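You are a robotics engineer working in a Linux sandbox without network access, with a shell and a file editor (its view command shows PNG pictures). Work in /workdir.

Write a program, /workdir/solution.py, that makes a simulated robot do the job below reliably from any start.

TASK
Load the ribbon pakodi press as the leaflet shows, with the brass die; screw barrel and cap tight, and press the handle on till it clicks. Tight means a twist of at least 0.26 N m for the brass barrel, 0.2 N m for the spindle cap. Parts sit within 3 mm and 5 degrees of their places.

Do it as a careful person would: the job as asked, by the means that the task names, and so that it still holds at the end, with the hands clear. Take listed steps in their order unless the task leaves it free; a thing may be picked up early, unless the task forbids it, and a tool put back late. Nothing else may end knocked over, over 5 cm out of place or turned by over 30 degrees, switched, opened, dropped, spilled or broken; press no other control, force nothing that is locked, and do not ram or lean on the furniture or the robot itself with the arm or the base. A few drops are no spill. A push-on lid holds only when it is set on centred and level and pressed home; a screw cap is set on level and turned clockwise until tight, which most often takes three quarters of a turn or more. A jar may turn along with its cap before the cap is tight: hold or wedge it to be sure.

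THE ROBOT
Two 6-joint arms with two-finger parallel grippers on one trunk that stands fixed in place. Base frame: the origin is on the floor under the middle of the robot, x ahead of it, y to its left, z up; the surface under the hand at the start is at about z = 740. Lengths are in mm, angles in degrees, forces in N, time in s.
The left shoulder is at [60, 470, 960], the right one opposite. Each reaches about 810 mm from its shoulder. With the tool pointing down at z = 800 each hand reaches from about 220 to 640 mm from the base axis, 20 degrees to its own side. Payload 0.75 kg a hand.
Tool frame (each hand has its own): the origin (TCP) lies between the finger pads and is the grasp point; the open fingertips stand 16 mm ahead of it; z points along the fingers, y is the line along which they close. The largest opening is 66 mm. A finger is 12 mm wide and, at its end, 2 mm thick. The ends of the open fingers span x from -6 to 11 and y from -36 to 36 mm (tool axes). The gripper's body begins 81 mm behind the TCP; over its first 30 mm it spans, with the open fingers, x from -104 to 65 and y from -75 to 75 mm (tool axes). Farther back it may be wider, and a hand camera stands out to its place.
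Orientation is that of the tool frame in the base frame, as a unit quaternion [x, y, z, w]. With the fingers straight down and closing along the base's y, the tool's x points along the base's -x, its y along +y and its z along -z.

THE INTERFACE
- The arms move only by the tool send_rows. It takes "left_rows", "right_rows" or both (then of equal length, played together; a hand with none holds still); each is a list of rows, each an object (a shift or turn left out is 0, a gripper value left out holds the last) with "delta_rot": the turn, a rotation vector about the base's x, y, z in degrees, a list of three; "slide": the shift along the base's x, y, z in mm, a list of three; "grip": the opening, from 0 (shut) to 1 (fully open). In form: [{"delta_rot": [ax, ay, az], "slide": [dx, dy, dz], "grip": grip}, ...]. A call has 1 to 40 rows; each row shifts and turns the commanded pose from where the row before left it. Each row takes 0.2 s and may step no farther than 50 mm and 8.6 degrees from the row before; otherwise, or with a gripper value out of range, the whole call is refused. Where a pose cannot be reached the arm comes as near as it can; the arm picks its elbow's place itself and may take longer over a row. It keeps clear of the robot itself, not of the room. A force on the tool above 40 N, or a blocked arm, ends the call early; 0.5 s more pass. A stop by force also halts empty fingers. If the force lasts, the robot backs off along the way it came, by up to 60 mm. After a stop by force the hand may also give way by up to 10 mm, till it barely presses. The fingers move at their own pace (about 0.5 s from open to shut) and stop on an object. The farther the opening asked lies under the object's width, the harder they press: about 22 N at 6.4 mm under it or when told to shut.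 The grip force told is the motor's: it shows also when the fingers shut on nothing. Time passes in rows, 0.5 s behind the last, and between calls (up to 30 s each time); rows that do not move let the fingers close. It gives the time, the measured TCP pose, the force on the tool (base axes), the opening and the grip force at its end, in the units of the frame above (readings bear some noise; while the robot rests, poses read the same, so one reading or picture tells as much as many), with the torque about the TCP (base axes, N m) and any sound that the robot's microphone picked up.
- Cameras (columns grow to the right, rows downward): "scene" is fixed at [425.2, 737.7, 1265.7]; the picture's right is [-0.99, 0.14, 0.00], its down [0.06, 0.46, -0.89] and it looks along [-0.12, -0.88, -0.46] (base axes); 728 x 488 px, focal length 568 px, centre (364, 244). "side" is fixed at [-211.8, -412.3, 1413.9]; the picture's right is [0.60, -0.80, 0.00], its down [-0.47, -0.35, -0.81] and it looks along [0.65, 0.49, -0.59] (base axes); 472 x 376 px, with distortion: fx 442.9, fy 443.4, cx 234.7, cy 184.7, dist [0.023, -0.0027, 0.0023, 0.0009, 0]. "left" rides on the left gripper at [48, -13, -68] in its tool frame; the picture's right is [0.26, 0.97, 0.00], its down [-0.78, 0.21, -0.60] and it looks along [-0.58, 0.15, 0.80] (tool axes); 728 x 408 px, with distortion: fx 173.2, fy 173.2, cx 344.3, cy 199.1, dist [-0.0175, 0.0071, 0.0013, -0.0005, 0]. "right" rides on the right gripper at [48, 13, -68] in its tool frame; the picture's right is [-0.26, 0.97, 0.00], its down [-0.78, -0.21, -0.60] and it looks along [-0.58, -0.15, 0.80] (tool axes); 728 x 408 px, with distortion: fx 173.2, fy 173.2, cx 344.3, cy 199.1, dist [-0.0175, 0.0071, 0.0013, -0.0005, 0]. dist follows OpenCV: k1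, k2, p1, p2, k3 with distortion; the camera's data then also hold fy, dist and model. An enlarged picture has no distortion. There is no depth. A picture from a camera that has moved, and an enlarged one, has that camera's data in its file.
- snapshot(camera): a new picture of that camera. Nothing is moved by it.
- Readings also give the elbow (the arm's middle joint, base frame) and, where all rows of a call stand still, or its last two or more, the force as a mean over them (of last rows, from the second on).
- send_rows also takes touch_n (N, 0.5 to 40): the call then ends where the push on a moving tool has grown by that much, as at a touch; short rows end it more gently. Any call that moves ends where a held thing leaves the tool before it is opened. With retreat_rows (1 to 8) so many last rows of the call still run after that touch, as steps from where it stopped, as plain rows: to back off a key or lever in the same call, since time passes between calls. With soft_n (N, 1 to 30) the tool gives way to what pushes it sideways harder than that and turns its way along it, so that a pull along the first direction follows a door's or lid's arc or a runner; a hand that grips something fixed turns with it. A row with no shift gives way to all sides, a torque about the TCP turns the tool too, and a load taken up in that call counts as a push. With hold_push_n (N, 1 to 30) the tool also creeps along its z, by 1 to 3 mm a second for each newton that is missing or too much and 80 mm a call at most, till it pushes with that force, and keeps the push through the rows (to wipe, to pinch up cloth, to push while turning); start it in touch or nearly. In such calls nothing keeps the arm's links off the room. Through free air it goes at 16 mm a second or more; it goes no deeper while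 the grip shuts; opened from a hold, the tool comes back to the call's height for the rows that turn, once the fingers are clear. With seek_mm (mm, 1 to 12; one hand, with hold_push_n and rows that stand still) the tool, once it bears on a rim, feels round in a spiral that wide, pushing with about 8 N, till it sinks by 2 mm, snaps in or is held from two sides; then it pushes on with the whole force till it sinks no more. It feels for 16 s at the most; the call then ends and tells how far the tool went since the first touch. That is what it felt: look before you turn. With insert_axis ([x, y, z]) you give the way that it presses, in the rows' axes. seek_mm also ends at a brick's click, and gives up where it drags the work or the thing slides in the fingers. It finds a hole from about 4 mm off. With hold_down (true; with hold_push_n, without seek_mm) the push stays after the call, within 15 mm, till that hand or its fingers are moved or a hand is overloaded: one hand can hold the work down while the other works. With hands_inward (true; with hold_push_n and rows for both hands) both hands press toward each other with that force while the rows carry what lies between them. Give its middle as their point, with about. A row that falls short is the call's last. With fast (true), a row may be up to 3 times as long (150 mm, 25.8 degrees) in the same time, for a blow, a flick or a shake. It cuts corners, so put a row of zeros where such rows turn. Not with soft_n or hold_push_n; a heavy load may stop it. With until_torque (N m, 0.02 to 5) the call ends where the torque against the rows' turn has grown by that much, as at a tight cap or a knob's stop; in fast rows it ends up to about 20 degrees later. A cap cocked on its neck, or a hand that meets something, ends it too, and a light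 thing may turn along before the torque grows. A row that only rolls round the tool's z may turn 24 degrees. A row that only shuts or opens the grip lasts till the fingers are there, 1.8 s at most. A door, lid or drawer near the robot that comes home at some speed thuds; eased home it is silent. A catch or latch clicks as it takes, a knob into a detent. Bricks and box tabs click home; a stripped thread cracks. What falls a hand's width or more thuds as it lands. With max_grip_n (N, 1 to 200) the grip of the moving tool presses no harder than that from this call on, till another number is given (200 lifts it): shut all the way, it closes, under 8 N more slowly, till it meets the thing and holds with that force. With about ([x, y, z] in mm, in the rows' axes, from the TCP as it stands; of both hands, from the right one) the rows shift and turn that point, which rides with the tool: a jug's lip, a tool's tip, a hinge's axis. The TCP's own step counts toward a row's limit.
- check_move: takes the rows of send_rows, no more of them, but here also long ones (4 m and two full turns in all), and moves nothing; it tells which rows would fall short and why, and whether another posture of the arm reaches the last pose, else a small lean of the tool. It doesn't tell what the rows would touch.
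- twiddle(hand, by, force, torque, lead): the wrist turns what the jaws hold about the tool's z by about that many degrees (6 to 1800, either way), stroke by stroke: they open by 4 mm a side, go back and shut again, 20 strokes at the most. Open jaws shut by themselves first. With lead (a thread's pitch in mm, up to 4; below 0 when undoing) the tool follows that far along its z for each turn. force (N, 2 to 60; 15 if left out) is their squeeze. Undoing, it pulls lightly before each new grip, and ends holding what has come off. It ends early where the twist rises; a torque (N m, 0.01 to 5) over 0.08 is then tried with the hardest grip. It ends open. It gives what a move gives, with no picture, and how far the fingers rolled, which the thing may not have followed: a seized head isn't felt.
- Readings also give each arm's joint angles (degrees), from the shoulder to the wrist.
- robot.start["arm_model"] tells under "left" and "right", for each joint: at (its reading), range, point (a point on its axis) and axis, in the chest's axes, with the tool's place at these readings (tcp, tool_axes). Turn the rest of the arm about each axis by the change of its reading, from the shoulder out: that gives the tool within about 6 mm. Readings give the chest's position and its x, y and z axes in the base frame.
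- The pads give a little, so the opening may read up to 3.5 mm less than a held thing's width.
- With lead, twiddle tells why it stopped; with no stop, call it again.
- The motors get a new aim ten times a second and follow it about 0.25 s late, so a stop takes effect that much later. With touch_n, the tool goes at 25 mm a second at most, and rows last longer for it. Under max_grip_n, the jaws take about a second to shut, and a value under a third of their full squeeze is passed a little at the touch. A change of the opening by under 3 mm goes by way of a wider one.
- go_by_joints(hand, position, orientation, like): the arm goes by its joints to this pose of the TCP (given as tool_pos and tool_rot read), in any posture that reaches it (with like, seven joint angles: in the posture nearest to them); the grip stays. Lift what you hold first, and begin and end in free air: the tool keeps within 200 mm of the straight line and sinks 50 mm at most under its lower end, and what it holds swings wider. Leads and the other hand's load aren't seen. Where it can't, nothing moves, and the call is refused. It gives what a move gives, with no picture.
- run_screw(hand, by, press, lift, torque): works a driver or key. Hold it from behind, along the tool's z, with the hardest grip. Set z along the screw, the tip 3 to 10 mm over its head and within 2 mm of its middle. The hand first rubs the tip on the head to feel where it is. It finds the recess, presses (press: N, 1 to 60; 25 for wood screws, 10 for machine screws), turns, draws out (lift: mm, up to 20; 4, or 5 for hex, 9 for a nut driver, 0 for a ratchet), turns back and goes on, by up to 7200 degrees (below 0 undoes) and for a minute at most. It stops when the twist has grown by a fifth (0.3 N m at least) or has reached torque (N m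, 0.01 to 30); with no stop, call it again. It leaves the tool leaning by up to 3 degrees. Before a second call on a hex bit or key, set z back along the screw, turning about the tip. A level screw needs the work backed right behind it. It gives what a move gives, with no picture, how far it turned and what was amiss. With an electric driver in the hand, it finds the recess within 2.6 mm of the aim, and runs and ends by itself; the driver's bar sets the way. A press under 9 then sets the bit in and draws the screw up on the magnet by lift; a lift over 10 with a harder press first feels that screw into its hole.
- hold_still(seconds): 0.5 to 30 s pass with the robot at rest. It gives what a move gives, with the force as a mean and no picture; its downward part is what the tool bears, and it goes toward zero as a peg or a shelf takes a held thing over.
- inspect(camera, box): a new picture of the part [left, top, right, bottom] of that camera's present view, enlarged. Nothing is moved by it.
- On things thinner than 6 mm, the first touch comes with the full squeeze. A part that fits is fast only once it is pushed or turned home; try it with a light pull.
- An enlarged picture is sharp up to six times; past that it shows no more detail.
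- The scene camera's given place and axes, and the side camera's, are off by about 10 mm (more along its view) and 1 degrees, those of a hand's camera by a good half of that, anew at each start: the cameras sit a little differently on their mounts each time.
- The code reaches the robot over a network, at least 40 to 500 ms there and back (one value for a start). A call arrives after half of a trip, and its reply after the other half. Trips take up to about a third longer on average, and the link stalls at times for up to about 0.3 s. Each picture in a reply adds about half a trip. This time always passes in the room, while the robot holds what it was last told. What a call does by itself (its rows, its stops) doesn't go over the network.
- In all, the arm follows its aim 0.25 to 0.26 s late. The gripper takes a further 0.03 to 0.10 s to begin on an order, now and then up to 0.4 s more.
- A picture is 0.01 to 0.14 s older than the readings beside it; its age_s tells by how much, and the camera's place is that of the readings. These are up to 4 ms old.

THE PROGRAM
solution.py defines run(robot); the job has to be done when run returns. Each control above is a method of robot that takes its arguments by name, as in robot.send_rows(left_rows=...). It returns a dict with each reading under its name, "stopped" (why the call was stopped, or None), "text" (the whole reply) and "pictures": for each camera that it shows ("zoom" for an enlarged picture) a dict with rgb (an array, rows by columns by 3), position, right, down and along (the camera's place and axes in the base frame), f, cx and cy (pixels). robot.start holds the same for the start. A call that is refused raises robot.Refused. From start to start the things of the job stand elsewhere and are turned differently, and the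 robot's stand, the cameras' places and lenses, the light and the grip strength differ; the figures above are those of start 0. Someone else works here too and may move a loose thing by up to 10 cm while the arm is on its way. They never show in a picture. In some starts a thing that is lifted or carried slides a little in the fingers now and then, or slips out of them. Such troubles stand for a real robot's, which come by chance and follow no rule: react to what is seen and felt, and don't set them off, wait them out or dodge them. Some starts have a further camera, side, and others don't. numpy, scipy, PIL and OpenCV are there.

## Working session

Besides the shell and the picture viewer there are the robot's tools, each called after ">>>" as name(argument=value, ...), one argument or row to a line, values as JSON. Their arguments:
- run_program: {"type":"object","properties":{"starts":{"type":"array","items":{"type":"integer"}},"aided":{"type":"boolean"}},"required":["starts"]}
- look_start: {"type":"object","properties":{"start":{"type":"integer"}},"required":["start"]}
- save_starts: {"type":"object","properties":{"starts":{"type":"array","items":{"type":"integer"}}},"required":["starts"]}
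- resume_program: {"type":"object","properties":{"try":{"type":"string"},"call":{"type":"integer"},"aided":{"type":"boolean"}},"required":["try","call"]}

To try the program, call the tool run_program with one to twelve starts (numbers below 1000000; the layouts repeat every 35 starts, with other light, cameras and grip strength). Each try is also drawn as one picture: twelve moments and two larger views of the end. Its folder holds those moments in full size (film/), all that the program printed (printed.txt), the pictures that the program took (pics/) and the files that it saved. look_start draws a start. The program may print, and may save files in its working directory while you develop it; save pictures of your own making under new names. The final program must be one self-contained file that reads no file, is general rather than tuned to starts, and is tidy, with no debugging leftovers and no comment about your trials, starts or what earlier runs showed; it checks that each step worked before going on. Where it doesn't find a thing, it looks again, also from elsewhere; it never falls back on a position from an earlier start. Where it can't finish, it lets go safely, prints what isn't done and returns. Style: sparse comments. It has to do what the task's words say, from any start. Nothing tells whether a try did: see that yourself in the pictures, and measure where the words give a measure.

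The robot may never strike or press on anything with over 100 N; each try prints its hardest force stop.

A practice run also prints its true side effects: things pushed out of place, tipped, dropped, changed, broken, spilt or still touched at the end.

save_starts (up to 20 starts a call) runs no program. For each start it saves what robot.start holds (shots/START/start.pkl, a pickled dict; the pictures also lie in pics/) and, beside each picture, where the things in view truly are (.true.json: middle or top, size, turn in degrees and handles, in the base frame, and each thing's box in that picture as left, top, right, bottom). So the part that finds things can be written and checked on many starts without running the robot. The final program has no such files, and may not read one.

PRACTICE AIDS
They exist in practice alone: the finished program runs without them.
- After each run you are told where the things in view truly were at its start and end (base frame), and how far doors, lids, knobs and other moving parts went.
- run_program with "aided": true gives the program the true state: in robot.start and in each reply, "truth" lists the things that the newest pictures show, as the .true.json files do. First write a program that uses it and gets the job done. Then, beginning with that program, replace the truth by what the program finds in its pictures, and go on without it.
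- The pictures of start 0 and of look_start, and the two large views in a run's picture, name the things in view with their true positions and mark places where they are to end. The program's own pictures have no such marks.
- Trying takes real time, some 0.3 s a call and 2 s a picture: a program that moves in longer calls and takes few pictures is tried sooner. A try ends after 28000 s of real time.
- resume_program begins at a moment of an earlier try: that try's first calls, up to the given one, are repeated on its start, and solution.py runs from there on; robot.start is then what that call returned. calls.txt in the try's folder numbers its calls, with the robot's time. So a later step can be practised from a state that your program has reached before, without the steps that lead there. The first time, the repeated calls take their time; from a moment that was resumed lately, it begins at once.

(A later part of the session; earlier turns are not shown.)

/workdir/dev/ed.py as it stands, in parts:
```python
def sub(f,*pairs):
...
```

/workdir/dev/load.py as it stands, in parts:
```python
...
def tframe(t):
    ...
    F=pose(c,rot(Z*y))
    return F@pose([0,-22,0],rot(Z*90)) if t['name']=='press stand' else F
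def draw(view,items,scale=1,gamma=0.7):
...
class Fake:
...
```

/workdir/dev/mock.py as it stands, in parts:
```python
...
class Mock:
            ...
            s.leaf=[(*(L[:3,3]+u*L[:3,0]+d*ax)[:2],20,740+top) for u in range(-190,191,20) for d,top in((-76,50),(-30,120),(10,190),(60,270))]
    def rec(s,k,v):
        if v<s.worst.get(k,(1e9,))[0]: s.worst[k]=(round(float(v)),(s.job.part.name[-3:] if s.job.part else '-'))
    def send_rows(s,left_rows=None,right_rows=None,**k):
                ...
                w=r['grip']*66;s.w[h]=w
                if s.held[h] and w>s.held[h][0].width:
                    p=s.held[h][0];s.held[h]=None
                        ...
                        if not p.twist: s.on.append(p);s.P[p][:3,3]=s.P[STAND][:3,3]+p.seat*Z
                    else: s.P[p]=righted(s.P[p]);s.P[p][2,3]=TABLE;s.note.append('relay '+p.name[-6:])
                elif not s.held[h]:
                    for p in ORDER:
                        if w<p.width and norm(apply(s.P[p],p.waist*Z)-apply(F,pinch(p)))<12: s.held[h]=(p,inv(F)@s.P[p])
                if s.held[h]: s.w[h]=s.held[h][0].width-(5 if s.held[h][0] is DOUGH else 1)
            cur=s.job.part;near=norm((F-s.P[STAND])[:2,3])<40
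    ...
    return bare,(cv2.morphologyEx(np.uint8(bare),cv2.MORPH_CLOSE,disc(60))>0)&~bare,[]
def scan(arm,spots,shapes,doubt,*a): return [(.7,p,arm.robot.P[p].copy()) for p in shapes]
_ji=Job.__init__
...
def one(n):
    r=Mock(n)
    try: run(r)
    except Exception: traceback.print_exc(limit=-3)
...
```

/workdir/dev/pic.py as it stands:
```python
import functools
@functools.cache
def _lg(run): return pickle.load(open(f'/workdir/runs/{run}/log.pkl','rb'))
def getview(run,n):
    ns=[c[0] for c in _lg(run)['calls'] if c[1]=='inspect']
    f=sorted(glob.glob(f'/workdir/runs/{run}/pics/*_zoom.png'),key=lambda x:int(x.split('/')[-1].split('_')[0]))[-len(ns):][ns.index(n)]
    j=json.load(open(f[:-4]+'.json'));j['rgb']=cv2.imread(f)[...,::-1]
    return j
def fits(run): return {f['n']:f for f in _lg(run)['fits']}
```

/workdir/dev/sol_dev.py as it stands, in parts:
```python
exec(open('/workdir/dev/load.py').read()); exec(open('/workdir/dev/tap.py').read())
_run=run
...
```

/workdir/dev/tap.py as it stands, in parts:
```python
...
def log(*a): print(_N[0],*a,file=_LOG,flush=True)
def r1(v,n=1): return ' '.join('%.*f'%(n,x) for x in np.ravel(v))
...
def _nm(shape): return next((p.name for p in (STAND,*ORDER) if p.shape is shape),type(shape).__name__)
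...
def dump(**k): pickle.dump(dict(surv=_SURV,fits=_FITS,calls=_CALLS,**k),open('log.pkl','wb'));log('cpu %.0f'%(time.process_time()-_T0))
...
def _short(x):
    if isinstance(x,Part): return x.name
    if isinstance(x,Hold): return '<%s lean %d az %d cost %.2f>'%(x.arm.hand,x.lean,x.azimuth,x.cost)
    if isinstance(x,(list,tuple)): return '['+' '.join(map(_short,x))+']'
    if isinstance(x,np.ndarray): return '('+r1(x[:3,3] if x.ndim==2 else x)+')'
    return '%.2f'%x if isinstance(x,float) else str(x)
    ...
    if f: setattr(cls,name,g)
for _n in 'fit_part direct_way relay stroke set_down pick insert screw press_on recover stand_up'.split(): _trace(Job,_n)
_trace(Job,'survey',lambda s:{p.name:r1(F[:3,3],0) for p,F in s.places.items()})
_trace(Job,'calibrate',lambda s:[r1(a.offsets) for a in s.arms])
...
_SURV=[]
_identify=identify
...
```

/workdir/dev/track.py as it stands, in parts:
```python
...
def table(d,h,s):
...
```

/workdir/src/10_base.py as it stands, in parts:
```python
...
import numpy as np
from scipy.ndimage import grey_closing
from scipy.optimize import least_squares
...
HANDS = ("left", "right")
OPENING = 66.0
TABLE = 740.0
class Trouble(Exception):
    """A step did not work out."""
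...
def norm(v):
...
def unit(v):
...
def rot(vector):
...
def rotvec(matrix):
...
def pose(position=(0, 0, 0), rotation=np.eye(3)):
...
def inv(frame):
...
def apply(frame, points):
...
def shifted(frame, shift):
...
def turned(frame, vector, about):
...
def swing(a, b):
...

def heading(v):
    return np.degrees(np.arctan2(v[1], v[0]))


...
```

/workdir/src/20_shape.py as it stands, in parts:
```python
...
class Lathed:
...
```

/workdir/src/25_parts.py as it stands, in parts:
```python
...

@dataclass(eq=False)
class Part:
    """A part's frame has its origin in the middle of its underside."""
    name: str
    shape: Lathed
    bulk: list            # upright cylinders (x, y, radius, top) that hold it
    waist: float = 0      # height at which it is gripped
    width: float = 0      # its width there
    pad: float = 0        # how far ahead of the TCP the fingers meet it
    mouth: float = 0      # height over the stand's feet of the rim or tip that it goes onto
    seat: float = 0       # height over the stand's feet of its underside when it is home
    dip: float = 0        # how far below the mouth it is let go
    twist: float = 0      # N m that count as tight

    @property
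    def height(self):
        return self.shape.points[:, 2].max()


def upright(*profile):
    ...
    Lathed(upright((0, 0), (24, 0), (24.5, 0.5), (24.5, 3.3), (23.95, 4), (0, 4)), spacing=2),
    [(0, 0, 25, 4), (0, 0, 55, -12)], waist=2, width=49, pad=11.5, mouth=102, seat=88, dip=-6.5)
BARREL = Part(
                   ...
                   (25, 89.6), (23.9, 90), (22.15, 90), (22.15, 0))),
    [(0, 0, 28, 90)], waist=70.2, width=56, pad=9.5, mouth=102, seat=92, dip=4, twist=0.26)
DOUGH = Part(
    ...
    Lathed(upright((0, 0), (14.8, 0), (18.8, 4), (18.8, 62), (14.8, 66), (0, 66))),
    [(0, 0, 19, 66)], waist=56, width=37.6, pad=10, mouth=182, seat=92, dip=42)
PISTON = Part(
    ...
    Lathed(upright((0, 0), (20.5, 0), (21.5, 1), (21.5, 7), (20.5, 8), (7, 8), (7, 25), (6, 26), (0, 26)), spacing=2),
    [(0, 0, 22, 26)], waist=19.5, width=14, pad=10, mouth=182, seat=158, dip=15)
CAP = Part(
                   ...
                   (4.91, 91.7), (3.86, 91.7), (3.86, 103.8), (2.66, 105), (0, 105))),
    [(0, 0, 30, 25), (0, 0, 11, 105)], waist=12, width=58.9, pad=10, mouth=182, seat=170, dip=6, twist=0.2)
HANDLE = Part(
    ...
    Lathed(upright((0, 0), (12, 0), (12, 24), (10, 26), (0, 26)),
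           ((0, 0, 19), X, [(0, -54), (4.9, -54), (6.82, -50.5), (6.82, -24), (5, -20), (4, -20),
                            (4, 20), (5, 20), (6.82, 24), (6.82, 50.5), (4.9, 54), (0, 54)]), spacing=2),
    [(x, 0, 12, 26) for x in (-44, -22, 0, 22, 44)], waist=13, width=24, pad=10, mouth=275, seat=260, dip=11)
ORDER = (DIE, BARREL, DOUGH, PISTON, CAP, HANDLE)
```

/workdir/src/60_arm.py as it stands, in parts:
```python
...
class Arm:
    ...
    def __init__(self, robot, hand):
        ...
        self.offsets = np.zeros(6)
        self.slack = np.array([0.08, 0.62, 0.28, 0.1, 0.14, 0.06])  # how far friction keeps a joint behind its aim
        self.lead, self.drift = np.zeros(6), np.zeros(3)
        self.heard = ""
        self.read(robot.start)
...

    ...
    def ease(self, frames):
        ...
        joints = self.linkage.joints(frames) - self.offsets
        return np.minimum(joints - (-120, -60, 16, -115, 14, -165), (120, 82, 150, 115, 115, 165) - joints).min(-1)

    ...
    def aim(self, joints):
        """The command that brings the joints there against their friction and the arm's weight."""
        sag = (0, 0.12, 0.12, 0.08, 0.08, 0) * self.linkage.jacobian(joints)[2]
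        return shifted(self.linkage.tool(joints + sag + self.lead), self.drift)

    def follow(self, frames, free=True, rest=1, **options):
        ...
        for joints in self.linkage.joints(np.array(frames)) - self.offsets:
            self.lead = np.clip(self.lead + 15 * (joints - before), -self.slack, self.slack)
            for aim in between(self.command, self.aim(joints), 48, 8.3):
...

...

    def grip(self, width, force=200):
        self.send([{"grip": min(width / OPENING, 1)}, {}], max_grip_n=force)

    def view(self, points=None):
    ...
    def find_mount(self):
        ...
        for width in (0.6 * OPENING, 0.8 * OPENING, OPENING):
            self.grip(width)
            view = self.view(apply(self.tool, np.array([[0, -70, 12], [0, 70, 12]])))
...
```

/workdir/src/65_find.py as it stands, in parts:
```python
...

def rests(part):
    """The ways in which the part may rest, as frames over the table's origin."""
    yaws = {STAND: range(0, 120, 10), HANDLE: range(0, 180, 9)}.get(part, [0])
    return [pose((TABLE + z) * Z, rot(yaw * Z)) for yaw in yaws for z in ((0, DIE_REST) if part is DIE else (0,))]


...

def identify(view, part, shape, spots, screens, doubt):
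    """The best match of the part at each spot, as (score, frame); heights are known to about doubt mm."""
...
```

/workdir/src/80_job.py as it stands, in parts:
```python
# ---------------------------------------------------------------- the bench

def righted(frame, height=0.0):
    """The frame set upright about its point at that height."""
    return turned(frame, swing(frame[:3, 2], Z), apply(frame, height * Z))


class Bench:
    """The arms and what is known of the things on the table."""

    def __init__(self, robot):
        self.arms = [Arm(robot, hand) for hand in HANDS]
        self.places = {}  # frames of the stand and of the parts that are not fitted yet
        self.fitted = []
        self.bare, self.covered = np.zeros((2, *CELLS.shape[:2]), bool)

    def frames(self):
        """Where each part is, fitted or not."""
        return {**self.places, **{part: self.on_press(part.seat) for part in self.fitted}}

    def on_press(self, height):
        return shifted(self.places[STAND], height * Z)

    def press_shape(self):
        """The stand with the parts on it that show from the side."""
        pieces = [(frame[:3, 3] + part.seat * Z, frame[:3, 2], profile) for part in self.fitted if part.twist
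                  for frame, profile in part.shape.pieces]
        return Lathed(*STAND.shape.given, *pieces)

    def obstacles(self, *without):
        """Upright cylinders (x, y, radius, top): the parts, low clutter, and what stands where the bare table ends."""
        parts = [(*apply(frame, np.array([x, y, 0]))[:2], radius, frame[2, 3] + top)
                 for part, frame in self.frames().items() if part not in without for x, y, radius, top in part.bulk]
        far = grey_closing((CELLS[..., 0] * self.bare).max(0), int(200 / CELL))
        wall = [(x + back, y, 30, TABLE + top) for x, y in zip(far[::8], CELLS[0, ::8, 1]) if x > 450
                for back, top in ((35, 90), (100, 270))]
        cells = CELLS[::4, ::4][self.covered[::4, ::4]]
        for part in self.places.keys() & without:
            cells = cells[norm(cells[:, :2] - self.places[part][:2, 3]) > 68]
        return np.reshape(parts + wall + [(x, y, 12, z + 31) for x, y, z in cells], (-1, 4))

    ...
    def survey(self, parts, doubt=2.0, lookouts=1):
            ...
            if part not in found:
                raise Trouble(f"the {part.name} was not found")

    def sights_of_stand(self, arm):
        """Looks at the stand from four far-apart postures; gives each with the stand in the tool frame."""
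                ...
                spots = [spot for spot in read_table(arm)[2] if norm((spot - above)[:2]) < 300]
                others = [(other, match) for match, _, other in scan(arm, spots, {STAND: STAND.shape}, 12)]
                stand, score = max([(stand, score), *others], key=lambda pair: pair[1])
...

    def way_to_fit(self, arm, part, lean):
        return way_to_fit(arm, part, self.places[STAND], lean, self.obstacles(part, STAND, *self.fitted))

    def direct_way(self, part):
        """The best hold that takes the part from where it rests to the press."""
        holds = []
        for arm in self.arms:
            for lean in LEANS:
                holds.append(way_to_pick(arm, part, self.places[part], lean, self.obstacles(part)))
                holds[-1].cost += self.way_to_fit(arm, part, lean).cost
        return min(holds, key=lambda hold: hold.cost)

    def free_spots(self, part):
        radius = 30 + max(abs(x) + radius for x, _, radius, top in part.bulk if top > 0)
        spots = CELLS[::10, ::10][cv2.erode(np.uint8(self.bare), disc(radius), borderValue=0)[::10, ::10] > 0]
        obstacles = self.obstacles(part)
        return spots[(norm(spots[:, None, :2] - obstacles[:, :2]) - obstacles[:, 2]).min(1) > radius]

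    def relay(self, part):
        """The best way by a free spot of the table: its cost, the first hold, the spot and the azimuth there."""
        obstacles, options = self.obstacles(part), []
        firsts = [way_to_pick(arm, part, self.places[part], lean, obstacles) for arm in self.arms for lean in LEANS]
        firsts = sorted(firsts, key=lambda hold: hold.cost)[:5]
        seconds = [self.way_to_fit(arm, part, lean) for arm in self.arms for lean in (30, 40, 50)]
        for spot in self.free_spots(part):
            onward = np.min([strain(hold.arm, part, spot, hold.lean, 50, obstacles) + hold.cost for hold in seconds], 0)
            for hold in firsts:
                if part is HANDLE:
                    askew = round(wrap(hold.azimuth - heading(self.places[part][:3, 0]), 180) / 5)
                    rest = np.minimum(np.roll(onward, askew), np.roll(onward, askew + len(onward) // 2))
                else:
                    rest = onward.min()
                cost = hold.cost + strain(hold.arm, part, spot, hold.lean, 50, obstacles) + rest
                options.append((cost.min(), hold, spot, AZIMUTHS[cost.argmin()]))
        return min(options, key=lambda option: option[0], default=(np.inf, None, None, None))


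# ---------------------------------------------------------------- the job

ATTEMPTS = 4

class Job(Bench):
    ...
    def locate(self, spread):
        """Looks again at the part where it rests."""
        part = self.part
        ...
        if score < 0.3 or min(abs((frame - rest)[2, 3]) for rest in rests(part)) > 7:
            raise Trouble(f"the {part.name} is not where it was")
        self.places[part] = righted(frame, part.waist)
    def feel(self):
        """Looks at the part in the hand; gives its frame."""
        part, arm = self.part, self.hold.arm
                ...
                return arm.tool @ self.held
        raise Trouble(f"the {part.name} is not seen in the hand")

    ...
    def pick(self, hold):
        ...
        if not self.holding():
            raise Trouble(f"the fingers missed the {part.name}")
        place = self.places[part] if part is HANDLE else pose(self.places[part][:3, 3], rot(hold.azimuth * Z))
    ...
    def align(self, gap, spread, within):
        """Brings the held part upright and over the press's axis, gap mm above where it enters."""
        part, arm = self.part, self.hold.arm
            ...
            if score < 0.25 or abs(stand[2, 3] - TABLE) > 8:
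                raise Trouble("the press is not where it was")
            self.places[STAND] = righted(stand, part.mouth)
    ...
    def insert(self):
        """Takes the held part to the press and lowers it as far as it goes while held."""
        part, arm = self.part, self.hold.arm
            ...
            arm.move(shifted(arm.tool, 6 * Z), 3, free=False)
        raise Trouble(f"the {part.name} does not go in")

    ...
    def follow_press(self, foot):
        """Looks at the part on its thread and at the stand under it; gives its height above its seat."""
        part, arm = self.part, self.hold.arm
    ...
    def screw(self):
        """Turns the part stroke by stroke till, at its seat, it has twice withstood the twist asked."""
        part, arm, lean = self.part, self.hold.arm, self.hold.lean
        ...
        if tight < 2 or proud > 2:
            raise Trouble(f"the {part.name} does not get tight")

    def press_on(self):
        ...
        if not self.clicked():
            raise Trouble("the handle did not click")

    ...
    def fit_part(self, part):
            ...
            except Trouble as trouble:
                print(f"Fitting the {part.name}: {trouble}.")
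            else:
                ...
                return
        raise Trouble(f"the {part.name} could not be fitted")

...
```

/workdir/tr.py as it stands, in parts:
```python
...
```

```bash
cd /workdir && cat > dev/lag2.py <<'EOF'
exec(open('/workdir/dev/load.py').read());exec(open('/workdir/dev/pic.py').read());exec(open('/workdir/dev/plot.py').read())
def seqs(run):
    L=_lg(run);out={}
    for h in HANDS:
        a=Arm(Fake(0),h);K=a.linkage;D=[]
        C=camera_frame(json.load(open(f'/workdir/runs/{run}/pics/000_{h}.json')))@inv(a.mount);prev=K.joints(C);pg=0
        for n,name,k,r in L['calls']:
            if name!='send_rows' or h+'_rows' not in k: continue
            F=pose(r[h+'_tool_pos'],Rotation.from_quat(r[h+'_tool_rot']).as_matrix());Cs=[]
            for row in k[h+'_rows']: C=pose(C[:3,3]+row.get('slide',[0,0,0]),rot(np.array(row.get('delta_rot',[0,0,0.])))@C[:3,:3]);Cs.append(C)
            q=K.joints(F);g=r[h+'_gripper_force']
            if r['stopped'] or 'out of reach' in r['text']: C=F.copy()
            else: D.append(dict(n=n,q0=prev,q=q,qc=K.joints(np.array(Cs)),J=K.jacobian(q),free=g<1 and pg<1,F=F,C=C,grip='grip' in k[h+'_rows'][0],qr=np.delete(r[h+'_joint angles'],2)))
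            prev=q;pg=g
        out[h]=D
    return out
EOF
cat > /tmp/f.py <<'EOF'
exec(open('/workdir/dev/lag2.py').read())
S={s:seqs('016_start%d'%s) for s in (109,121,133,140,141,142,143,145,146,147)};pickle.dump(S,open('/tmp/S.pkl','wb'))
for s,h in((121,'left'),(142,'right')):
  D=[d for d in S[s][h] if norm(d['F'][:3,3]-(390,430*(1 if h=='left' else -1),1070))<25 and not d['grip']]
  for d in D[::max(1,len(D)//12)]: print(s,d['n'],(d['C']-d['F'])[:3,3],rotvec(d['C']@inv(d['F'])),d['qc'][-1]-d['q'],d['qr']-d['q'])
EOF
python3 /tmp/f.py
```

```text
121 3 [-3.55  1.99 -4.54] [ 0.87 -1.03 -0.01] [-0.33 -1.37  2.38  0.99 -1.93 -0.29] [ 13.65 -11.27  11.31  -0.21   0.04  13.64]
121 4 [-2.47  1.24 -4.53] [ 0.82 -0.91 -0.05] [-0.4  -1.03  2.    0.93 -1.77 -0.36] [ 14.06 -11.19  11.21  -0.23   0.07  14.05]
121 44 [-1.53  1.57 -6.14] [ 0.76  0.35 -0.01] [-0.19 -0.07  1.26  0.71 -0.74 -0.16] [ 14.18 -11.22  11.2   -0.23   0.02  13.65]
121 45 [-4.84  1.56  0.07] [ 1.02 -1.06  0.1 ] [-0.52 -1.55  1.7   1.14 -1.07 -0.6 ] [ 13.34 -11.23  11.2    0.65   0.06  12.82]
121 57 [-4.74  1.21 -3.69] [ 0.72 -0.07 -0.22] [-0.33 -0.94  1.74  0.73 -0.78 -0.08] [ 13.83 -11.19  11.22  -0.37   0.02  14.15]
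121 58 [-3.39 -0.36 -3.65] [ 0.64 -0.39 -0.35] [-0.55 -0.84  1.62  0.69 -1.09 -0.2 ] [ 13.83 -11.33  11.26  -0.24   0.08  14.16]
121 213 [-3.5   0.7  -9.26] [0.95 0.25 0.02] [-0.49 -0.51  2.34  0.9  -1.48 -0.46] [ 13.19 -11.33  11.27   2.03   0.02  10.7 ]
121 214 [-4.56  1.56 -3.04] [ 0.8  -0.96  0.26] [-0.38 -1.47  2.17  0.91 -1.57 -0.61] [ 13.39 -11.15  11.2    2.02   0.12  10.65]
121 517 [-6.78 -1.37 -3.37] [ 1.02 -0.42  0.33] [-1.03 -1.45  2.22  1.05 -1.08 -1.31] [ 12.92 -11.21  11.21   2.23   0.07  10.31]
121 907 [-2.88 -2.3  -9.46] [1.23 0.34 0.07] [-1.16 -0.23  2.07  1.15 -1.35 -1.18] [ 12.83 -11.25  11.23   1.58   0.08  10.31]
121 908 [-2.94 -2.72 -7.76] [ 1.1  -0.14  0.03] [-1.2  -0.49  2.02  1.08 -1.53 -1.21] [ 13.48 -11.31  11.25   1.61  -0.01  11.36]
121 1139 [-5.6  -3.12 -3.2 ] [ 1.11 -0.46 -0.02] [-1.37 -1.21  1.94  1.16 -1.04 -1.29] [ 13.22 -11.19  11.18   1.76   0.03  10.93]
121 1140 [-4.29 -4.42 -4.24] [ 1.03 -0.83  0.02] [-1.55 -1.16  2.07  1.12 -1.61 -1.54] [ 13.21 -11.22  11.2    1.78   0.01  10.89]
121 1350 [-6.21 -0.28 -3.53] [ 1.05 -0.55 -0.19] [-0.85 -1.47  2.28  1.1  -1.24 -0.59] [ 13.04 -11.16  11.24   1.77   0.13  11.71]
121 1351 [-5.29 -2.08 -4.36] [ 0.96 -0.97 -0.34] [-1.13 -1.51  2.47  1.07 -1.82 -0.76] [ 13.   -11.25  11.21   1.8    0.12  11.65]
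121 1574 [-5.14 -0.61 -2.67] [ 1.11 -0.36 -0.18] [-0.92 -1.12  1.73  1.14 -0.83 -0.68] [ 13.45 -11.26  11.14   1.45   0.12  11.47]
121 1575 [-2.4  -0.57 -8.83] [ 1.18  0.23 -0.15] [-0.84 -0.21  1.92  1.13 -1.34 -0.67] [ 13.42 -11.22  11.17   1.66   0.07  11.42]
121 1792 [-4.7  -1.11 -3.7 ] [ 0.98 -0.56 -0.28] [-0.94 -1.18  1.99  1.04 -1.25 -0.6 ] [ 13.48 -11.22  11.29   1.36  -0.    11.92]
121 1793 [ -0.81  -1.   -10.27] [ 1.29  0.21 -0.  ] [-0.94  0.11  1.84  1.24 -1.59 -0.92] [ 13.43 -11.18  11.17   2.02   0.09  11.11]
121 2011 [-5.61  0.28 -4.16] [ 1.11 -0.34  0.05] [-0.77 -1.24  2.15  1.14 -1.11 -0.74] [ 13.23 -11.22  11.13   1.65   0.12  11.05]
121 2012 [-4.1  -0.92 -5.3 ] [ 1.03 -0.55  0.09] [-0.91 -1.04  2.14  1.08 -1.53 -0.97] [ 13.24 -11.13  11.22   1.66   0.13  11.02]
121 2218 [-7.65  0.12 -3.41] [ 1.1  -0.56 -0.04] [-0.85 -1.75  2.56  1.15 -1.23 -0.74] [ 13.42 -11.26  11.26   1.77   0.1   11.23]
121 2219 [-5.82 -0.36 -3.24] [ 1.01 -1.09  0.04] [-0.88 -1.72  2.48  1.13 -1.73 -0.89] [ 13.18 -11.29  11.24   1.81   0.    10.86]
142 5 [-0.86 -1.35 -0.41] [-0.65 -0.72  0.14] [ 0.23 -0.61  0.76 -0.73 -0.78  0.06] [ -0.05 -11.29  11.22   0.06   0.03  -0.15]
142 6 [ 1.73 -0.34 -4.36] [-0.86  0.36  0.12] [ 0.39  0.62  0.15 -0.81 -0.3   0.27] [ -0.01 -11.28  11.23   0.03   0.05  -0.01]
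142 50 [ 1.46 -1.94 -4.41] [-0.56  0.5  -0.08] [-0.07  0.58  0.2  -0.49 -0.21  0.  ] [ -0.08 -11.29  11.27   0.04  -0.02  -0.04]
142 51 [-0.75 -1.16 -0.28] [-0.31 -0.43  0.39] [ 0.04 -0.43  0.53 -0.36 -0.5  -0.36] [ -0.02 -11.29  11.23   0.04   0.02  -0.16]
142 76 [-2.46 -1.71  0.81] [-0.96 -0.26 -0.06] [ 0.36 -0.59  0.49 -0.99 -0.04  0.37] [  0.01 -11.24  11.27  -0.     0.05  -0.02]
142 77 [ 0.4  -0.16 -4.35] [-0.75  0.25  0.23] [ 0.39  0.29  0.51 -0.71 -0.46  0.16] [  0.06 -11.3   11.31  -0.01  -0.06  -0.07]
142 149 [-1.61  0.5  -5.85] [-0.6   0.8   0.12] [ 0.41  0.23  0.85 -0.5  -0.21  0.27] [  0.   -11.3   11.35   0.05  -0.03  -0.02]
142 150 [-2.43  0.56  0.71] [-0.68 -0.51  0.01] [ 0.6  -0.71  0.66 -0.77 -0.37  0.57] [  0.03 -11.17  11.19   0.03   0.16   0.01]
142 410 [-3.63 -1.21 -2.42] [-0.61 -0.02  0.02] [ 0.24 -0.7   1.24 -0.62 -0.47  0.18] [  0.02 -11.29  11.3    0.     0.02  -0.01]
142 411 [-1.34  0.26 -3.42] [-0.48 -0.44  0.05] [ 0.4  -0.5   1.22 -0.55 -1.1   0.35] [ -0.03 -11.29  11.27   0.05  -0.02  -0.06]
142 763 [-0.05  6.12 -8.17] [-0.46  0.62  0.02] [ 1.26  0.52  0.96 -0.42 -0.8   1.22] [  0.04 -11.16  11.2    0.03   0.04   0.02]
142 764 [-1.46  7.05 -1.94] [-0.5  -0.78  0.15] [ 1.6  -0.57  1.02 -0.67 -1.15  1.45] [ -0.06 -11.23  11.34   0.11  -0.07  -0.01]
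142 797 [-3.35  4.8  -3.34] [-0.63 -0.33 -0.11] [ 1.31 -0.7   1.42 -0.74 -0.96  1.39] [  0.04 -11.28  11.28  -0.1    0.     0.09]
142 798 [-2.25  5.94 -2.61] [-0.61 -0.71  0.31] [ 1.49 -0.68  1.28 -0.76 -1.21  1.18] [ -0.01 -11.25  11.22  -0.    -0.01  -0.08]
```

```bash
cd /workdir && cat > /tmp/f.py <<'EOF'
exec(open('/workdir/dev/lag2.py').read())
S=pickle.load(open('/tmp/S.pkl','rb'))
for s in S:
    for h in HANDS:
        for d in S[s][h]: d['Ji']=np.linalg.inv(d['J']);d['qc']=d['qc'][-8:];d['gz']=d['J'][2]
def sim(P,D,gain=.35):
    # P: (m,18) parameter sets
    a,b,c=P[:,:6],P[:,6:12],P[:,12:18];off=np.zeros((len(P),6));R=[];k=0
    for d in D:
        if not d['free']: continue
        sl=a+b*abs(d['gz']);dq=off@d['Ji'].T-c*d['gz'];q=np.tile(d['q0'],(len(P),1))
        for qc in d['qc']: q=np.clip(q,qc+dq-sl,qc+dq+sl)
        e=(d['q']-q)@d['J'].T;k+=1
        off+=e*max(gain,1/k)
        if k>4 and not d['grip']: R.append(e*[1,1,1,3,3,3])
    return np.stack(R,1)
def fitp(Ds,p0,free):
    p=p0.copy()
    for it in range(8):
        P=np.tile(p,(len(free)+1,1));P[1+np.arange(len(free)),free]+=.004
        R=np.concatenate([sim(P,D) for D in Ds],1).reshape(len(P),-1);w=1/np.sqrt(1+(R[0]/1.5)**2)
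        J=(R[1:]-R[0]).T/.004*w[:,None];p[free]-=np.linalg.solve(J.T@J+np.eye(len(free))*10,J.T@(R[0]*w))
    return p
def rms(p,Ds): R=np.concatenate([sim(p[None],D)[0] for D in Ds]);return np.sqrt((R**2).mean(0)),np.median(abs(R),0)
p0=np.r_[0.08, 0.62, 0.28, 0.1, 0.14, 0.06,np.zeros(6),0, 0.12, 0.12, 0.08, 0.08, 0]
ALL=[S[s][h] for s in S for h in HANDS]
print(*rms(p0,ALL))
p=fitp(ALL,p0,[0,1,2,3,4,5,7,8,9,10,13,14,15,16]);np.set_printoptions(precision=3);print(p.reshape(3,6));np.set_printoptions(precision=2);print(*rms(p,ALL))
for s in S:
    for h in HANDS:
        q=fitp([S[s][h]],p,[0,1,2,3,4,5]);print(s,h,q[:6],rms(p,[S[s][h]])[0][:3],rms(q,[S[s][h]])[0][:3])
EOF
time python3 /tmp/f.py
```

```text
[1.13 1.13 2.18 1.35 1.47 0.79] [0.66 0.71 1.15 0.62 0.64 0.47]
[[ 0.129  0.065  0.31   0.103  0.174  0.181]
 [ 0.     0.078  0.018  0.047  0.031  0.   ]
 [ 0.     0.131  0.027 -0.026 -0.077  0.   ]]
[1.   1.03 1.46 1.12 1.21 0.76] [0.56 0.6  0.75 0.46 0.54 0.44]
109 left [0.12 0.06 0.32 0.15 0.14 0.3 ] [0.91 1.18 1.23] [0.88 1.17 1.22]
109 right [0.13 0.1  0.31 0.05 0.18 0.19] [0.82 0.87 1.21] [0.81 0.88 1.18]
121 left [0.12 0.07 0.35 0.12 0.15 0.17] [1.   0.96 1.26] [0.98 0.96 1.26]
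121 right [0.17 0.11 0.35 0.14 0.18 0.15] [0.91 0.88 1.23] [0.87 0.86 1.19]
133 left [0.15 0.05 0.29 0.08 0.21 0.21] [0.55 0.67 1.14] [0.53 0.63 1.13]
133 right [0.09 0.05 0.26 0.01 0.16 0.12] [1.02 1.11 1.79] [0.99 1.02 1.77]
140 left [0.11 0.1  0.29 0.07 0.17 0.16] [1.03 1.31 1.83] [1.02 1.29 1.8 ]
140 right [0.15 0.1  0.25 0.13 0.24 0.2 ] [1.44 1.74 1.78] [1.49 1.69 1.68]
141 left [0.12 0.17 0.2  0.05 0.13 0.25] [0.73 0.79 1.85] [0.72 0.72 1.51]
141 right [0.17 0.11 0.37 0.18 0.16 0.27] [1.2  0.86 1.14] [1.18 0.84 1.07]
142 left [0.1  0.06 0.33 0.04 0.17 0.21] [1.47 1.   1.29] [1.4  0.96 1.33]
142 right [ 0.13 -0.01  0.39  0.13  0.19  0.15] [0.82 0.83 1.2 ] [0.81 0.84 0.93]
143 left [0.13 0.04 0.4  0.14 0.19 0.18] [1.38 1.04 1.35] [1.39 1.01 1.18]
143 right [0.16 0.05 0.28 0.1  0.11 0.25] [1.   1.07 1.55] [0.96 1.03 1.55]
145 left [0.11 0.03 0.27 0.1  0.18 0.36] [0.75 0.87 1.64] [0.77 0.78 1.55]
145 right [0.07 0.06 0.36 0.13 0.17 0.3 ] [0.72 0.99 1.15] [0.58 0.97 1.11]
146 left [0.09 0.07 0.25 0.05 0.19 0.16] [1.   0.77 1.12] [0.98 0.7  1.03]
146 right [0.13 0.06 0.27 0.12 0.2  0.14] [1.3  1.26 1.25] [1.29 1.22 1.25]
147 left [0.15 0.08 0.32 0.09 0.18 0.11] [1.03 1.1  2.03] [1.04 1.09 2.02]
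147 right [0.12 0.08 0.27 0.18 0.21 0.14] [1.41 1.94 1.51] [1.39 1.9  1.47]
real	0m1.965s
user	0m2.090s
sys	0m0.052s
```

```bash
cd /workdir && cat > /tmp/g.py <<'EOF'
src=open('/tmp/f.py').read().split("p0=np.r_")[0];exec(src)
import copy
p=np.array([[0.129,0.065,0.31,0.103,0.174,0.181],[0,0.078,0.018,0.047,0.031,0],[0,0.131,0.027,-0.026,-0.077,0]]).ravel()
rows={}
for s in S:
    for n,name,k,r in _lg('016_start%d'%s)['calls']:
        if name=='send_rows': rows[s,n]=np.array([x.get('slide',[0,0,0]) for x in k.get('left_rows') or k['right_rows']],float)
    _lg.cache_clear()
H={'none':lambda R:R.sum(0),'row1':lambda R:R.round().sum(0),'call1':lambda R:R.sum(0).round(),'row.1':lambda R:R.round(1).sum(0),'call.5':lambda R:(R.sum(0)*2).round()/2,
 'small.3':lambda R:R[norm(R)>.3].sum(0),'small1':lambda R:R[norm(R)>1].sum(0)}
for name,f in H.items():
    Ds=[]
    for s in S:
        for h in HANDS:
            e=np.zeros(6);D=[];last=0
            for d in S[s][h]:
                R=rows[s,d['n']];e[:3]+=f(R)-R.sum(0);D.append(dict(d,qc=d['qc']+d['Ji']@e))
            Ds.append(D)
    print(name,*rms(p,Ds))
EOF
python3 /tmp/g.py
```

```text
none [1.   1.03 1.46 1.12 1.21 0.76] [0.56 0.6  0.75 0.46 0.54 0.44]
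row1 [1.78 1.71 3.17 1.15 1.22 0.76] [0.91 0.98 1.72 0.51 0.55 0.46]
call1 [1.12 1.18 1.68 1.12 1.21 0.76] [0.67 0.69 0.94 0.47 0.54 0.44]
row.1 [0.99 1.02 1.47 1.12 1.21 0.76] [0.54 0.59 0.75 0.46 0.54 0.45]
call.5 [1.03 1.06 1.51 1.12 1.21 0.76] [0.59 0.64 0.82 0.46 0.54 0.44]
small.3 [1.02 1.05 1.49 1.12 1.21 0.76] [0.57 0.61 0.77 0.46 0.54 0.44]
small1 [1.3  1.3  2.13 1.13 1.21 0.76] [0.72 0.74 0.91 0.48 0.54 0.46]
```

```bash
cd /workdir && cat > dev/ins.py <<'EOF'
exec(open('/workdir/dev/load.py').read());exec(open('/workdir/dev/pic.py').read())
PN={p.name:p for p in ORDER}
for run in sys.argv[1:]:
    run=run.split('/')[-1];L=_lg(run);F=L['fits'];C={c[0]:c for c in L['calls']};out=[]
    for a,b,c in zip(F,F[1:],F[2:]):
        p=PN.get(a['name'])
        if p in(BARREL,CAP,HANDLE) and b['name']=='Lathed' and b['n']==a['n']+1 and c['name']==a['name']:
            gap=a['F'][2,3]-apply(b['F'],p.mouth*Z)[2];dz=(c['F']-a['F'])[2,3]
            k=C[b['n']+1][2];rows=k.get('left_rows') or k.get('right_rows') or []
            if 0<gap<8 and sum(r.get('slide',[0,0,0])[2] for r in rows)<-14:
                off=a['F'][:2,3]-apply(b['F'],p.mouth*Z)[:2];mv=(c['F']-a['F'])[:2,3]
                out.append('%s off%.1f end%.1f deep%.1f tilt%.0f'%(p.name[-3:],norm(off),norm(off+mv),-gap-dz,norm(swing(Z,c['F'][:3,2]))))
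    print(run[-3:],' | '.join(out));_lg.cache_clear()
EOF
python3 dev/ins.py runs/016*
```

```text
109 rel off0.4 end0.8 deep5.0 tilt0 | cap off0.4 end0.5 deep6.0 tilt2 | dle off0.6 end0.7 deep14.9 tilt1
121 rel off0.8 end2.8 deep4.5 tilt1 | cap off0.3 end1.8 deep1.8 tilt2 | cap off0.6 end0.3 deep5.5 tilt0
133 rel off0.7 end0.8 deep4.5 tilt0 | cap off0.5 end0.8 deep1.0 tilt0 | cap off0.3 end0.3 deep4.6 tilt0
140 rel off0.3 end2.2 deep4.1 tilt0
141 rel off0.8 end0.3 deep5.6 tilt1 | cap off0.7 end0.3 deep5.2 tilt1 | dle off0.7 end0.3 deep14.9 tilt0
142 rel off0.4 end1.0 deep5.3 tilt0 | cap off0.5 end0.4 deep5.9 tilt1 | dle off0.6 end0.2 deep14.6 tilt0
143 rel off0.3 end0.5 deep4.3 tilt0 | cap off0.2 end1.2 deep5.4 tilt1 | dle off0.7 end1.3 deep14.4 tilt1
145 rel off0.5 end1.7 deep5.1 tilt1 | cap off0.8 end1.3 deep3.4 tilt8
146 rel off0.1 end1.1 deep4.5 tilt0
147 rel off0.4 end2.2 deep3.9 tilt1
```

```bash
cd /workdir && cat > /tmp/g.py <<'EOF'
src=open('/tmp/f.py').read().split("p0=np.r_")[0];exec(src)
ALL=[S[s][h] for s in S for h in HANDS]
np.set_printoptions(precision=3)
p0=np.r_[0.08, 0.62, 0.28, 0.1, 0.14, 0.06,np.zeros(6),0, 0.12, 0.12, 0.08, 0.08, 0]
for free,z in (([0,1,2,3,4,5,7,8,9,10],[]),([0,1,2,3,4,5,7,13,14],[15,16]),([0,1,2,3,4,5,7,13,14,15,16],[])):
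    p=p0.copy();p[z]=0;p=fitp(ALL,p,free);print(p.reshape(3,6),*rms(p,ALL))
# small moves only
for lo,hi in((0,4),(4,40),(40,1e4)):
    R=np.concatenate([sim(p[None],D)[0][[lo<=norm(d['J'][:3]@(d['q']-d['q0']))<hi for d in [d for d in D if d['free']][4:] if not d['grip']]] for D in ALL]);print(lo,hi,len(R),np.sqrt((R**2).mean(0)),np.median(abs(R),0))
EOF
python3 /tmp/g.py
```

```text
[[ 0.118  0.054  0.277  0.216  0.156  0.185]
 [ 0.     0.077  0.018 -0.01   0.002  0.   ]
 [ 0.     0.12   0.12   0.08   0.08   0.   ]] [1.038 1.09  1.64  1.26  1.362 0.763] [0.572 0.62  0.904 0.542 0.566 0.441]
[[0.127 0.072 0.392 0.139 0.191 0.173]
 [0.    0.076 0.    0.    0.    0.   ]
 [0.    0.132 0.027 0.    0.    0.   ]] [1.004 1.032 1.466 1.138 1.237 0.759] [0.531 0.595 0.765 0.476 0.538 0.439]
[[ 0.127  0.069  0.399  0.139  0.192  0.174]
 [ 0.     0.077  0.     0.     0.     0.   ]
 [ 0.     0.131  0.028 -0.025 -0.072  0.   ]] [1.008 1.04  1.464 1.124 1.211 0.758] [0.551 0.596 0.752 0.469 0.537 0.444]
0 4 274 [0.81  0.799 1.44  0.712 0.67  0.557] [0.439 0.498 0.753 0.371 0.349 0.343]
4 40 700 [0.925 0.898 1.532 1.072 1.226 0.647] [0.521 0.55  0.752 0.495 0.575 0.398]
40 10000.0 768 [1.135 1.221 1.408 1.279 1.34  0.9  ] [0.616 0.724 0.751 0.481 0.59  0.512]
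```

```bash
cd /workdir && mkdir -p old && cp -r src old/src_016 && cat > /tmp/e3.py <<'EOF'
exec(open('/workdir/dev/ed.py').read())
s=open('/workdir/src/25_parts.py').read()
head=s[:s.index('@dataclass')]+'''@dataclass
class Tumble:
    """How a part may lie on the table, and where it is gripped to be moved there or stood up."""
    tilts: tuple          # turns about its y at which it rests; negative ones look like one of the others
    tip: float            # from how far off it falls into such a rest
    width: float
    centres: tuple
    axis: tuple = (0, 0, 1)


@dataclass(eq=False)
class Part:
    """A part's frame has its origin in the middle of its underside."""
    name: str
    shape: Lathed
    bulk: list            # upright cylinders (x, y, radius, top) that hold it
    tumble: Tumble = None
    waist: float = 0      # height at which it is gripped to be fitted
'''+s[s.index('    width: float = 0      # its width there'):]
open('/workdir/src/25_parts.py','w').write(head)
sub('src/25_parts.py',
'[(0, 0, 25, 4), (0, 0, 55, -12)], waist','[(0, 0, 25, 4), (0, 0, 55, -12)], Tumble((0,), 15, 49, ((0, 0, 2),)),\n    waist',
'[(0, 0, 28, 90)], waist','[(0, 0, 28, 90)], Tumble((0, 88, 180), 12, 50, ((0, 0, 47),)),\n    waist',
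'[(0, 0, 19, 66)], waist','[(0, 0, 19, 66)], Tumble((0, 90, -180), 10, 37.6, ((0, 0, 33),)),\n    waist',
'[(0, 0, 22, 26)], waist','[(0, 0, 22, 26)], Tumble((0, 129, 180), 40, 43, ((0, 0, 4),)),\n    waist',
'[(0, 0, 30, 25), (0, 0, 11, 105)], waist','[(0, 0, 30, 25), (0, 0, 11, 105)], Tumble((0, 107), 25, 58.9, ((0, 0, 13),)),\n    waist',
'((0, 0, 19), X, [','((0, 0, 19), Y, [',
'[(x, 0, 12, 26) for x in (-44, -22, 0, 22, 44)], waist','[(0, y, 12, 26) for y in (-44, -22, 0, 22, 44)],\n    Tumble((0, 90, 180, -90), 22, 13.6, ((0, -31, 19), (0, 31, 19)), Y),\n    waist')

sub('src/60_arm.py',
'''        self.slack = np.array([0.08, 0.62, 0.28, 0.1, 0.14, 0.06])  # how far friction keeps a joint behind its aim
''','',
'''        self.lead, self.drift = np.zeros(6), np.zeros(3)
''','''        self.lead = np.zeros(6)   # share of its friction by which each joint's aim runs ahead
        self.drift = np.zeros(3)
''',
'''        sag = (0, 0.12, 0.12, 0.08, 0.08, 0) * self.linkage.jacobian(joints)[2]
        return shifted(self.linkage.tool(joints + sag + self.lead), self.drift)
''','''        levers = self.linkage.jacobian(joints)[2]
        sag = levers * (0, 0.13, 0.03, 0, 0, 0)
        friction = np.array([0.12, 0.07 + 0.075 * abs(levers[1]), 0.36, 0.13, 0.18, 0.16])
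        return shifted(self.linkage.tool(joints + sag + self.lead * friction), self.drift)
''',
'np.clip(self.lead + 15 * (joints - before), -self.slack, self.slack)','np.clip(self.lead + 30 * (joints - before), -1, 1)',
'(120, 82, 150, 115, 115, 165)','(120, 79, 158, 115, 115, 165)',
'''    def grip(self, width, force=200):
        self.send([{"grip": min(width / OPENING, 1)}, {}], max_grip_n=force)
''','''    def open(self, width):
        self.send([{"grip": min(width / OPENING, 1)}, {}])

    def shut(self, force):
        self.send([{"grip": 0}, {}], max_grip_n=force)
        if force < 10:
            self.send([{}] * 4)
''','self.grip(width)','self.open(width)')

sub('src/65_find.py',
'''def rests(part):
    """The ways in which the part may rest, as frames over the table's origin."""
    yaws = {STAND: range(0, 120, 10), HANDLE: range(0, 180, 9)}.get(part, [0])
    return [pose((TABLE + z) * Z, rot(yaw * Z)) for yaw in yaws for z in ((0, DIE_REST) if part is DIE else (0,))]
''','''def resting(part, tilt, yaws):
    """Frames of the part, tilted and turned, that touch the table about its origin."""
    points = part.shape.points @ rot(tilt * Y).T
    middle = (points[:, 0].min() + points[:, 0].max()) / 2 if tilt else 0
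    frame = pose((-middle, 0, TABLE - points[:, 2].min()), rot(tilt * Y))
    return np.array([pose(rotation=rot(yaw * Z)) @ frame for yaw in yaws])


def rests(part, fallen):
    """For each way in which the part may rest, its frames at the yaws that look different."""
    yaws = {STAND: range(0, 120, 10), HANDLE: range(0, 180, 9)}.get(part, [0])
    ways = [resting(part, tilt, range(0, 360, 10) if tilt % 180 else yaws)
            for tilt in (part.tumble.tilts if fallen and part.tumble else [0]) if tilt >= 0]
    return ways + [shifted(ways[0], DIE_REST * Z)] * (part is DIE)
''')
s=open('/workdir/src/65_find.py').read()
s=s[:s.index('def identify')]+'''def identify(view, shape, way, spot, screens, doubt):
    """The best matches, as (score, frame), of the shape resting that way at the spot.
    Heights are known to about doubt mm."""
    starts, found = [], []
    for rest in way:
        middle = apply(rest, shape.middle)
        guess = shifted(rest, along_ray(view.eye, spot, middle[2]) - middle)
        starts += [(votes, shifted(rest, along_ray(view.eye, apply(frame, shape.middle), middle[2]) - middle))
                   for votes, frame in rough_places(view, shape, guess, 40, screens) if votes > 0.25]
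    tilt = doubt / 4 if stands(way[0]) else 4
    for start in best(starts, 2):
        frame, score = refine(view, shape, start, start, (15, 15, doubt), (tilt, tilt, 10), screens, (5, 3, 2, 1.3))
        shown = len(outline(view, shape, frame, screens)[0]) / len(shape.edges(apply(inv(frame), view.eye))[0])
        if shape is not DIE.shape or has_slots(view, frame):
            found.append((score * shown, frame))
    return found


def scan(arm, spots, sought, doubt):
    """Looks closely at the spots for each (part, shape, way); gives (score, part, frame) for each match."""
    cube = 80 * np.vstack([np.eye(3), -np.eye(3)])
    large = any(part is STAND for part, _, _ in sought)
    sightings = []
    while spots and sought:
        middles = np.array([along_ray(arm.camera[:3, 3], spot, TABLE + 40) for spot in spots])
        view = arm.view(middles[0] + cube * (1.7 if large else 1))
        shown = np.arange(len(spots)) == 0
        if view:
            shown |= view.inside(view.project(middles[:, None] + cube * (1.2 if large else 0.7))).all(1)
            screens = [(Fingers(arm.width), arm.tool)]
            sightings += [(score, part, frame) for part, shape, way in sought for spot in np.array(spots)[shown]
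                          for score, frame in identify(view, shape, way, spot, screens, doubt)]
        spots = [spot for spot, done in zip(spots, shown) if not done]
    return sightings


def assign(sightings, least):
    """Each part's best sighting, with no two parts in one place."""
    found, middles = {}, []
    for score, part, frame in sorted(sightings, key=lambda sighting: -sighting[0]):
        middle = apply(frame, part.shape.middle)
        if score > least and part not in found and all(norm(middle - other) > 35 for other in middles):
            found[part] = frame
            middles.append(middle)
    return found


'''
open('/workdir/src/65_find.py','w').write(s)
sub('src/10_base.py','''def heading(v):''','''def tilt_of(frame):
    return norm(swing(frame[:3, 2], Z))


def stands(frame):
    return tilt_of(frame) < 20


def righted(frame, height=0.0):
    """The frame, unless it lies, set upright about its point at that height."""
    return turned(frame, swing(frame[:3, 2], Z) * stands(frame), apply(frame, height * Z))


def heading(v):''')
EOF
python3 /tmp/e3.py
cat > src/70_plan.py <<'EOF'
# ---------------------------------------------------------------- planning

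AZIMUTHS = np.arange(-180, 180, 5.0)
LEANS = (0, 10, 20, 25, 30, 35, 40, 45, 50, 55, 60)
YAWS = np.arange(-180, 180, 30.0)
PLATFORM = (172, 835)  # front edge and top of the robot's own stand
WIDE, NARROW = 22, 9   # how much wider than a part the fingers open


@dataclass
class Hold:
    """A way to hold a part, and how awkward it is; a cost over 1 is too much."""
    arm: Arm
    tool: np.ndarray
    width: float
    cost: float

    @property
    def lean(self):
        return 180 - tilt_of(self.tool)

    @property
    def azimuth(self):
        return azimuth_of(self.tool)


def pinching(point, axes, pad):
    """The tool frame whose fingers meet at the point, pad mm ahead of the TCP."""
    return pose(point - axes @ (3.5, 0, pad), axes)


def lowest_tip(frames, width):
    corners = np.array([(x, y, 16, 1) for x in (-1.5, 9) for y in (-width / 2 - 2, width / 2 + 2)])
    return (frames[..., 2, :] @ corners.T).min(-1)


def grasp(part, foot, azimuth, lean):
    """The tool frame that holds the upright part with its underside at foot."""
    frame = pinching(foot + part.waist * Z, leaning(azimuth, lean), part.pad)
    return shifted(frame, max(foot[2] + 0.3 - lowest_tip(frame, 0).min(), 0) * (foot[2] < TABLE + 18) * Z)


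def way_out(tool):
    """The direction nearest to straight up in which the fingers leave what lies between them."""
    return unit(Z - tool[2, 1] * tool[:3, 1])


def hand_balls(arm, frames, width):
    """Centres and radii of balls that hold the gripper above its fingertips; the first six are the fingers."""
    half = min(width, OPENING) / 2
    pairs = np.array([(2.5, half + 5, -5, 10), (1, half + 9, -26, 17), (0, half + 14, -58, 27), (0, 56, -96, 26)])
    balls = np.vstack([(pairs[:, None] * [(1, 1, 1, 1), (1, -1, 1, 1)]).reshape(-1, 4), (52, -13 * arm.side, -77, 15),
                       (0, 0, -100, 34), (-70, 0, -116, 42), (-10, 0, -140, 40), (0, 0, -195, 42)])
    return balls[:, :3] @ np.swapaxes(frames[..., :3, :3], -1, -2) + frames[..., None, :3, 3], balls[:, 3]


def clearance(arm, frames, width, obstacles):
    """How far the gripper stays from the table, the robot's stand and the obstacles."""
    centres, radii = hand_balls(arm, frames, width)
    x, y, z = np.moveaxis(centres, -1, 0)
    gaps = np.minimum(z - TABLE + 8, norm(np.maximum(centres[..., ::2] - PLATFORM, 0)) - 15)
    for x0, y0, radius, top in obstacles:
        gaps = np.minimum(gaps, np.hypot(np.maximum(np.hypot(x - x0, y - y0) - radius, 0), np.maximum(z - top, 0)))
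    return (gaps - radii).min(-1)


def strain(arm, tools, width, rise, obstacles):
    """For each tool frame, how awkward it is to go there and to rise from there."""
    ease = arm.ease(np.array([tools, shifted(tools, rise * Z)])).min(0)
    near = obstacles[norm(obstacles[:, :2] - tools[0, :2, 3]) < 130 + obstacles[:, 3] - TABLE]
    room = np.zeros(len(tools))
    room[ease > -9] = clearance(arm, tools[ease > -9], width, near)
    return np.exp(-np.minimum(ease, 3 * ease) / 7) + np.exp((4 - room) / 9)


def strain_by_azimuth(arm, part, foot, lean, rise, obstacles):
    spindle = 9 * (part is CAP and lean < 29)
    return strain(arm, grasp(part, foot, AZIMUTHS, lean), part.width + WIDE, rise, obstacles) + spindle


def askew(part, frame):
    """For each azimuth, the cost of the fingers' coming near the handle's bar."""
    return (wrap(AZIMUTHS - heading(frame[:3, 1]), 180) / 22) ** 4 * (part is HANDLE)


def way_to_pick(arm, part, frame, lean, obstacles):
    cost = strain_by_azimuth(arm, part, frame[:3, 3], lean, 50, obstacles) + askew(part, frame) + 0.006 * abs(lean - 40)
    return Hold(arm, grasp(part, frame[:3, 3], AZIMUTHS[cost.argmin()], lean), part.width, cost.min())


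def way_to_fit(arm, part, stand, lean, obstacles):
    depth = max(part.dip, 0) + (6 if part.twist else 0)
    foot = apply(stand, (part.mouth - depth) * Z)
    cost = strain_by_azimuth(arm, part, foot, lean, depth + 20, obstacles)
    if part.twist:
        cost = np.mean([np.roll(cost, step) for step in range(-4, 5)], 0)
    return Hold(arm, grasp(part, foot, AZIMUTHS[cost.argmin()], lean), part.width, cost.min())


def free_arc(arm, cost):
    """The azimuths on either side of the hand's own between which it turns with ease."""
    azimuth = azimuth_of(arm.tool)
    turns = wrap(AZIMUTHS - azimuth)
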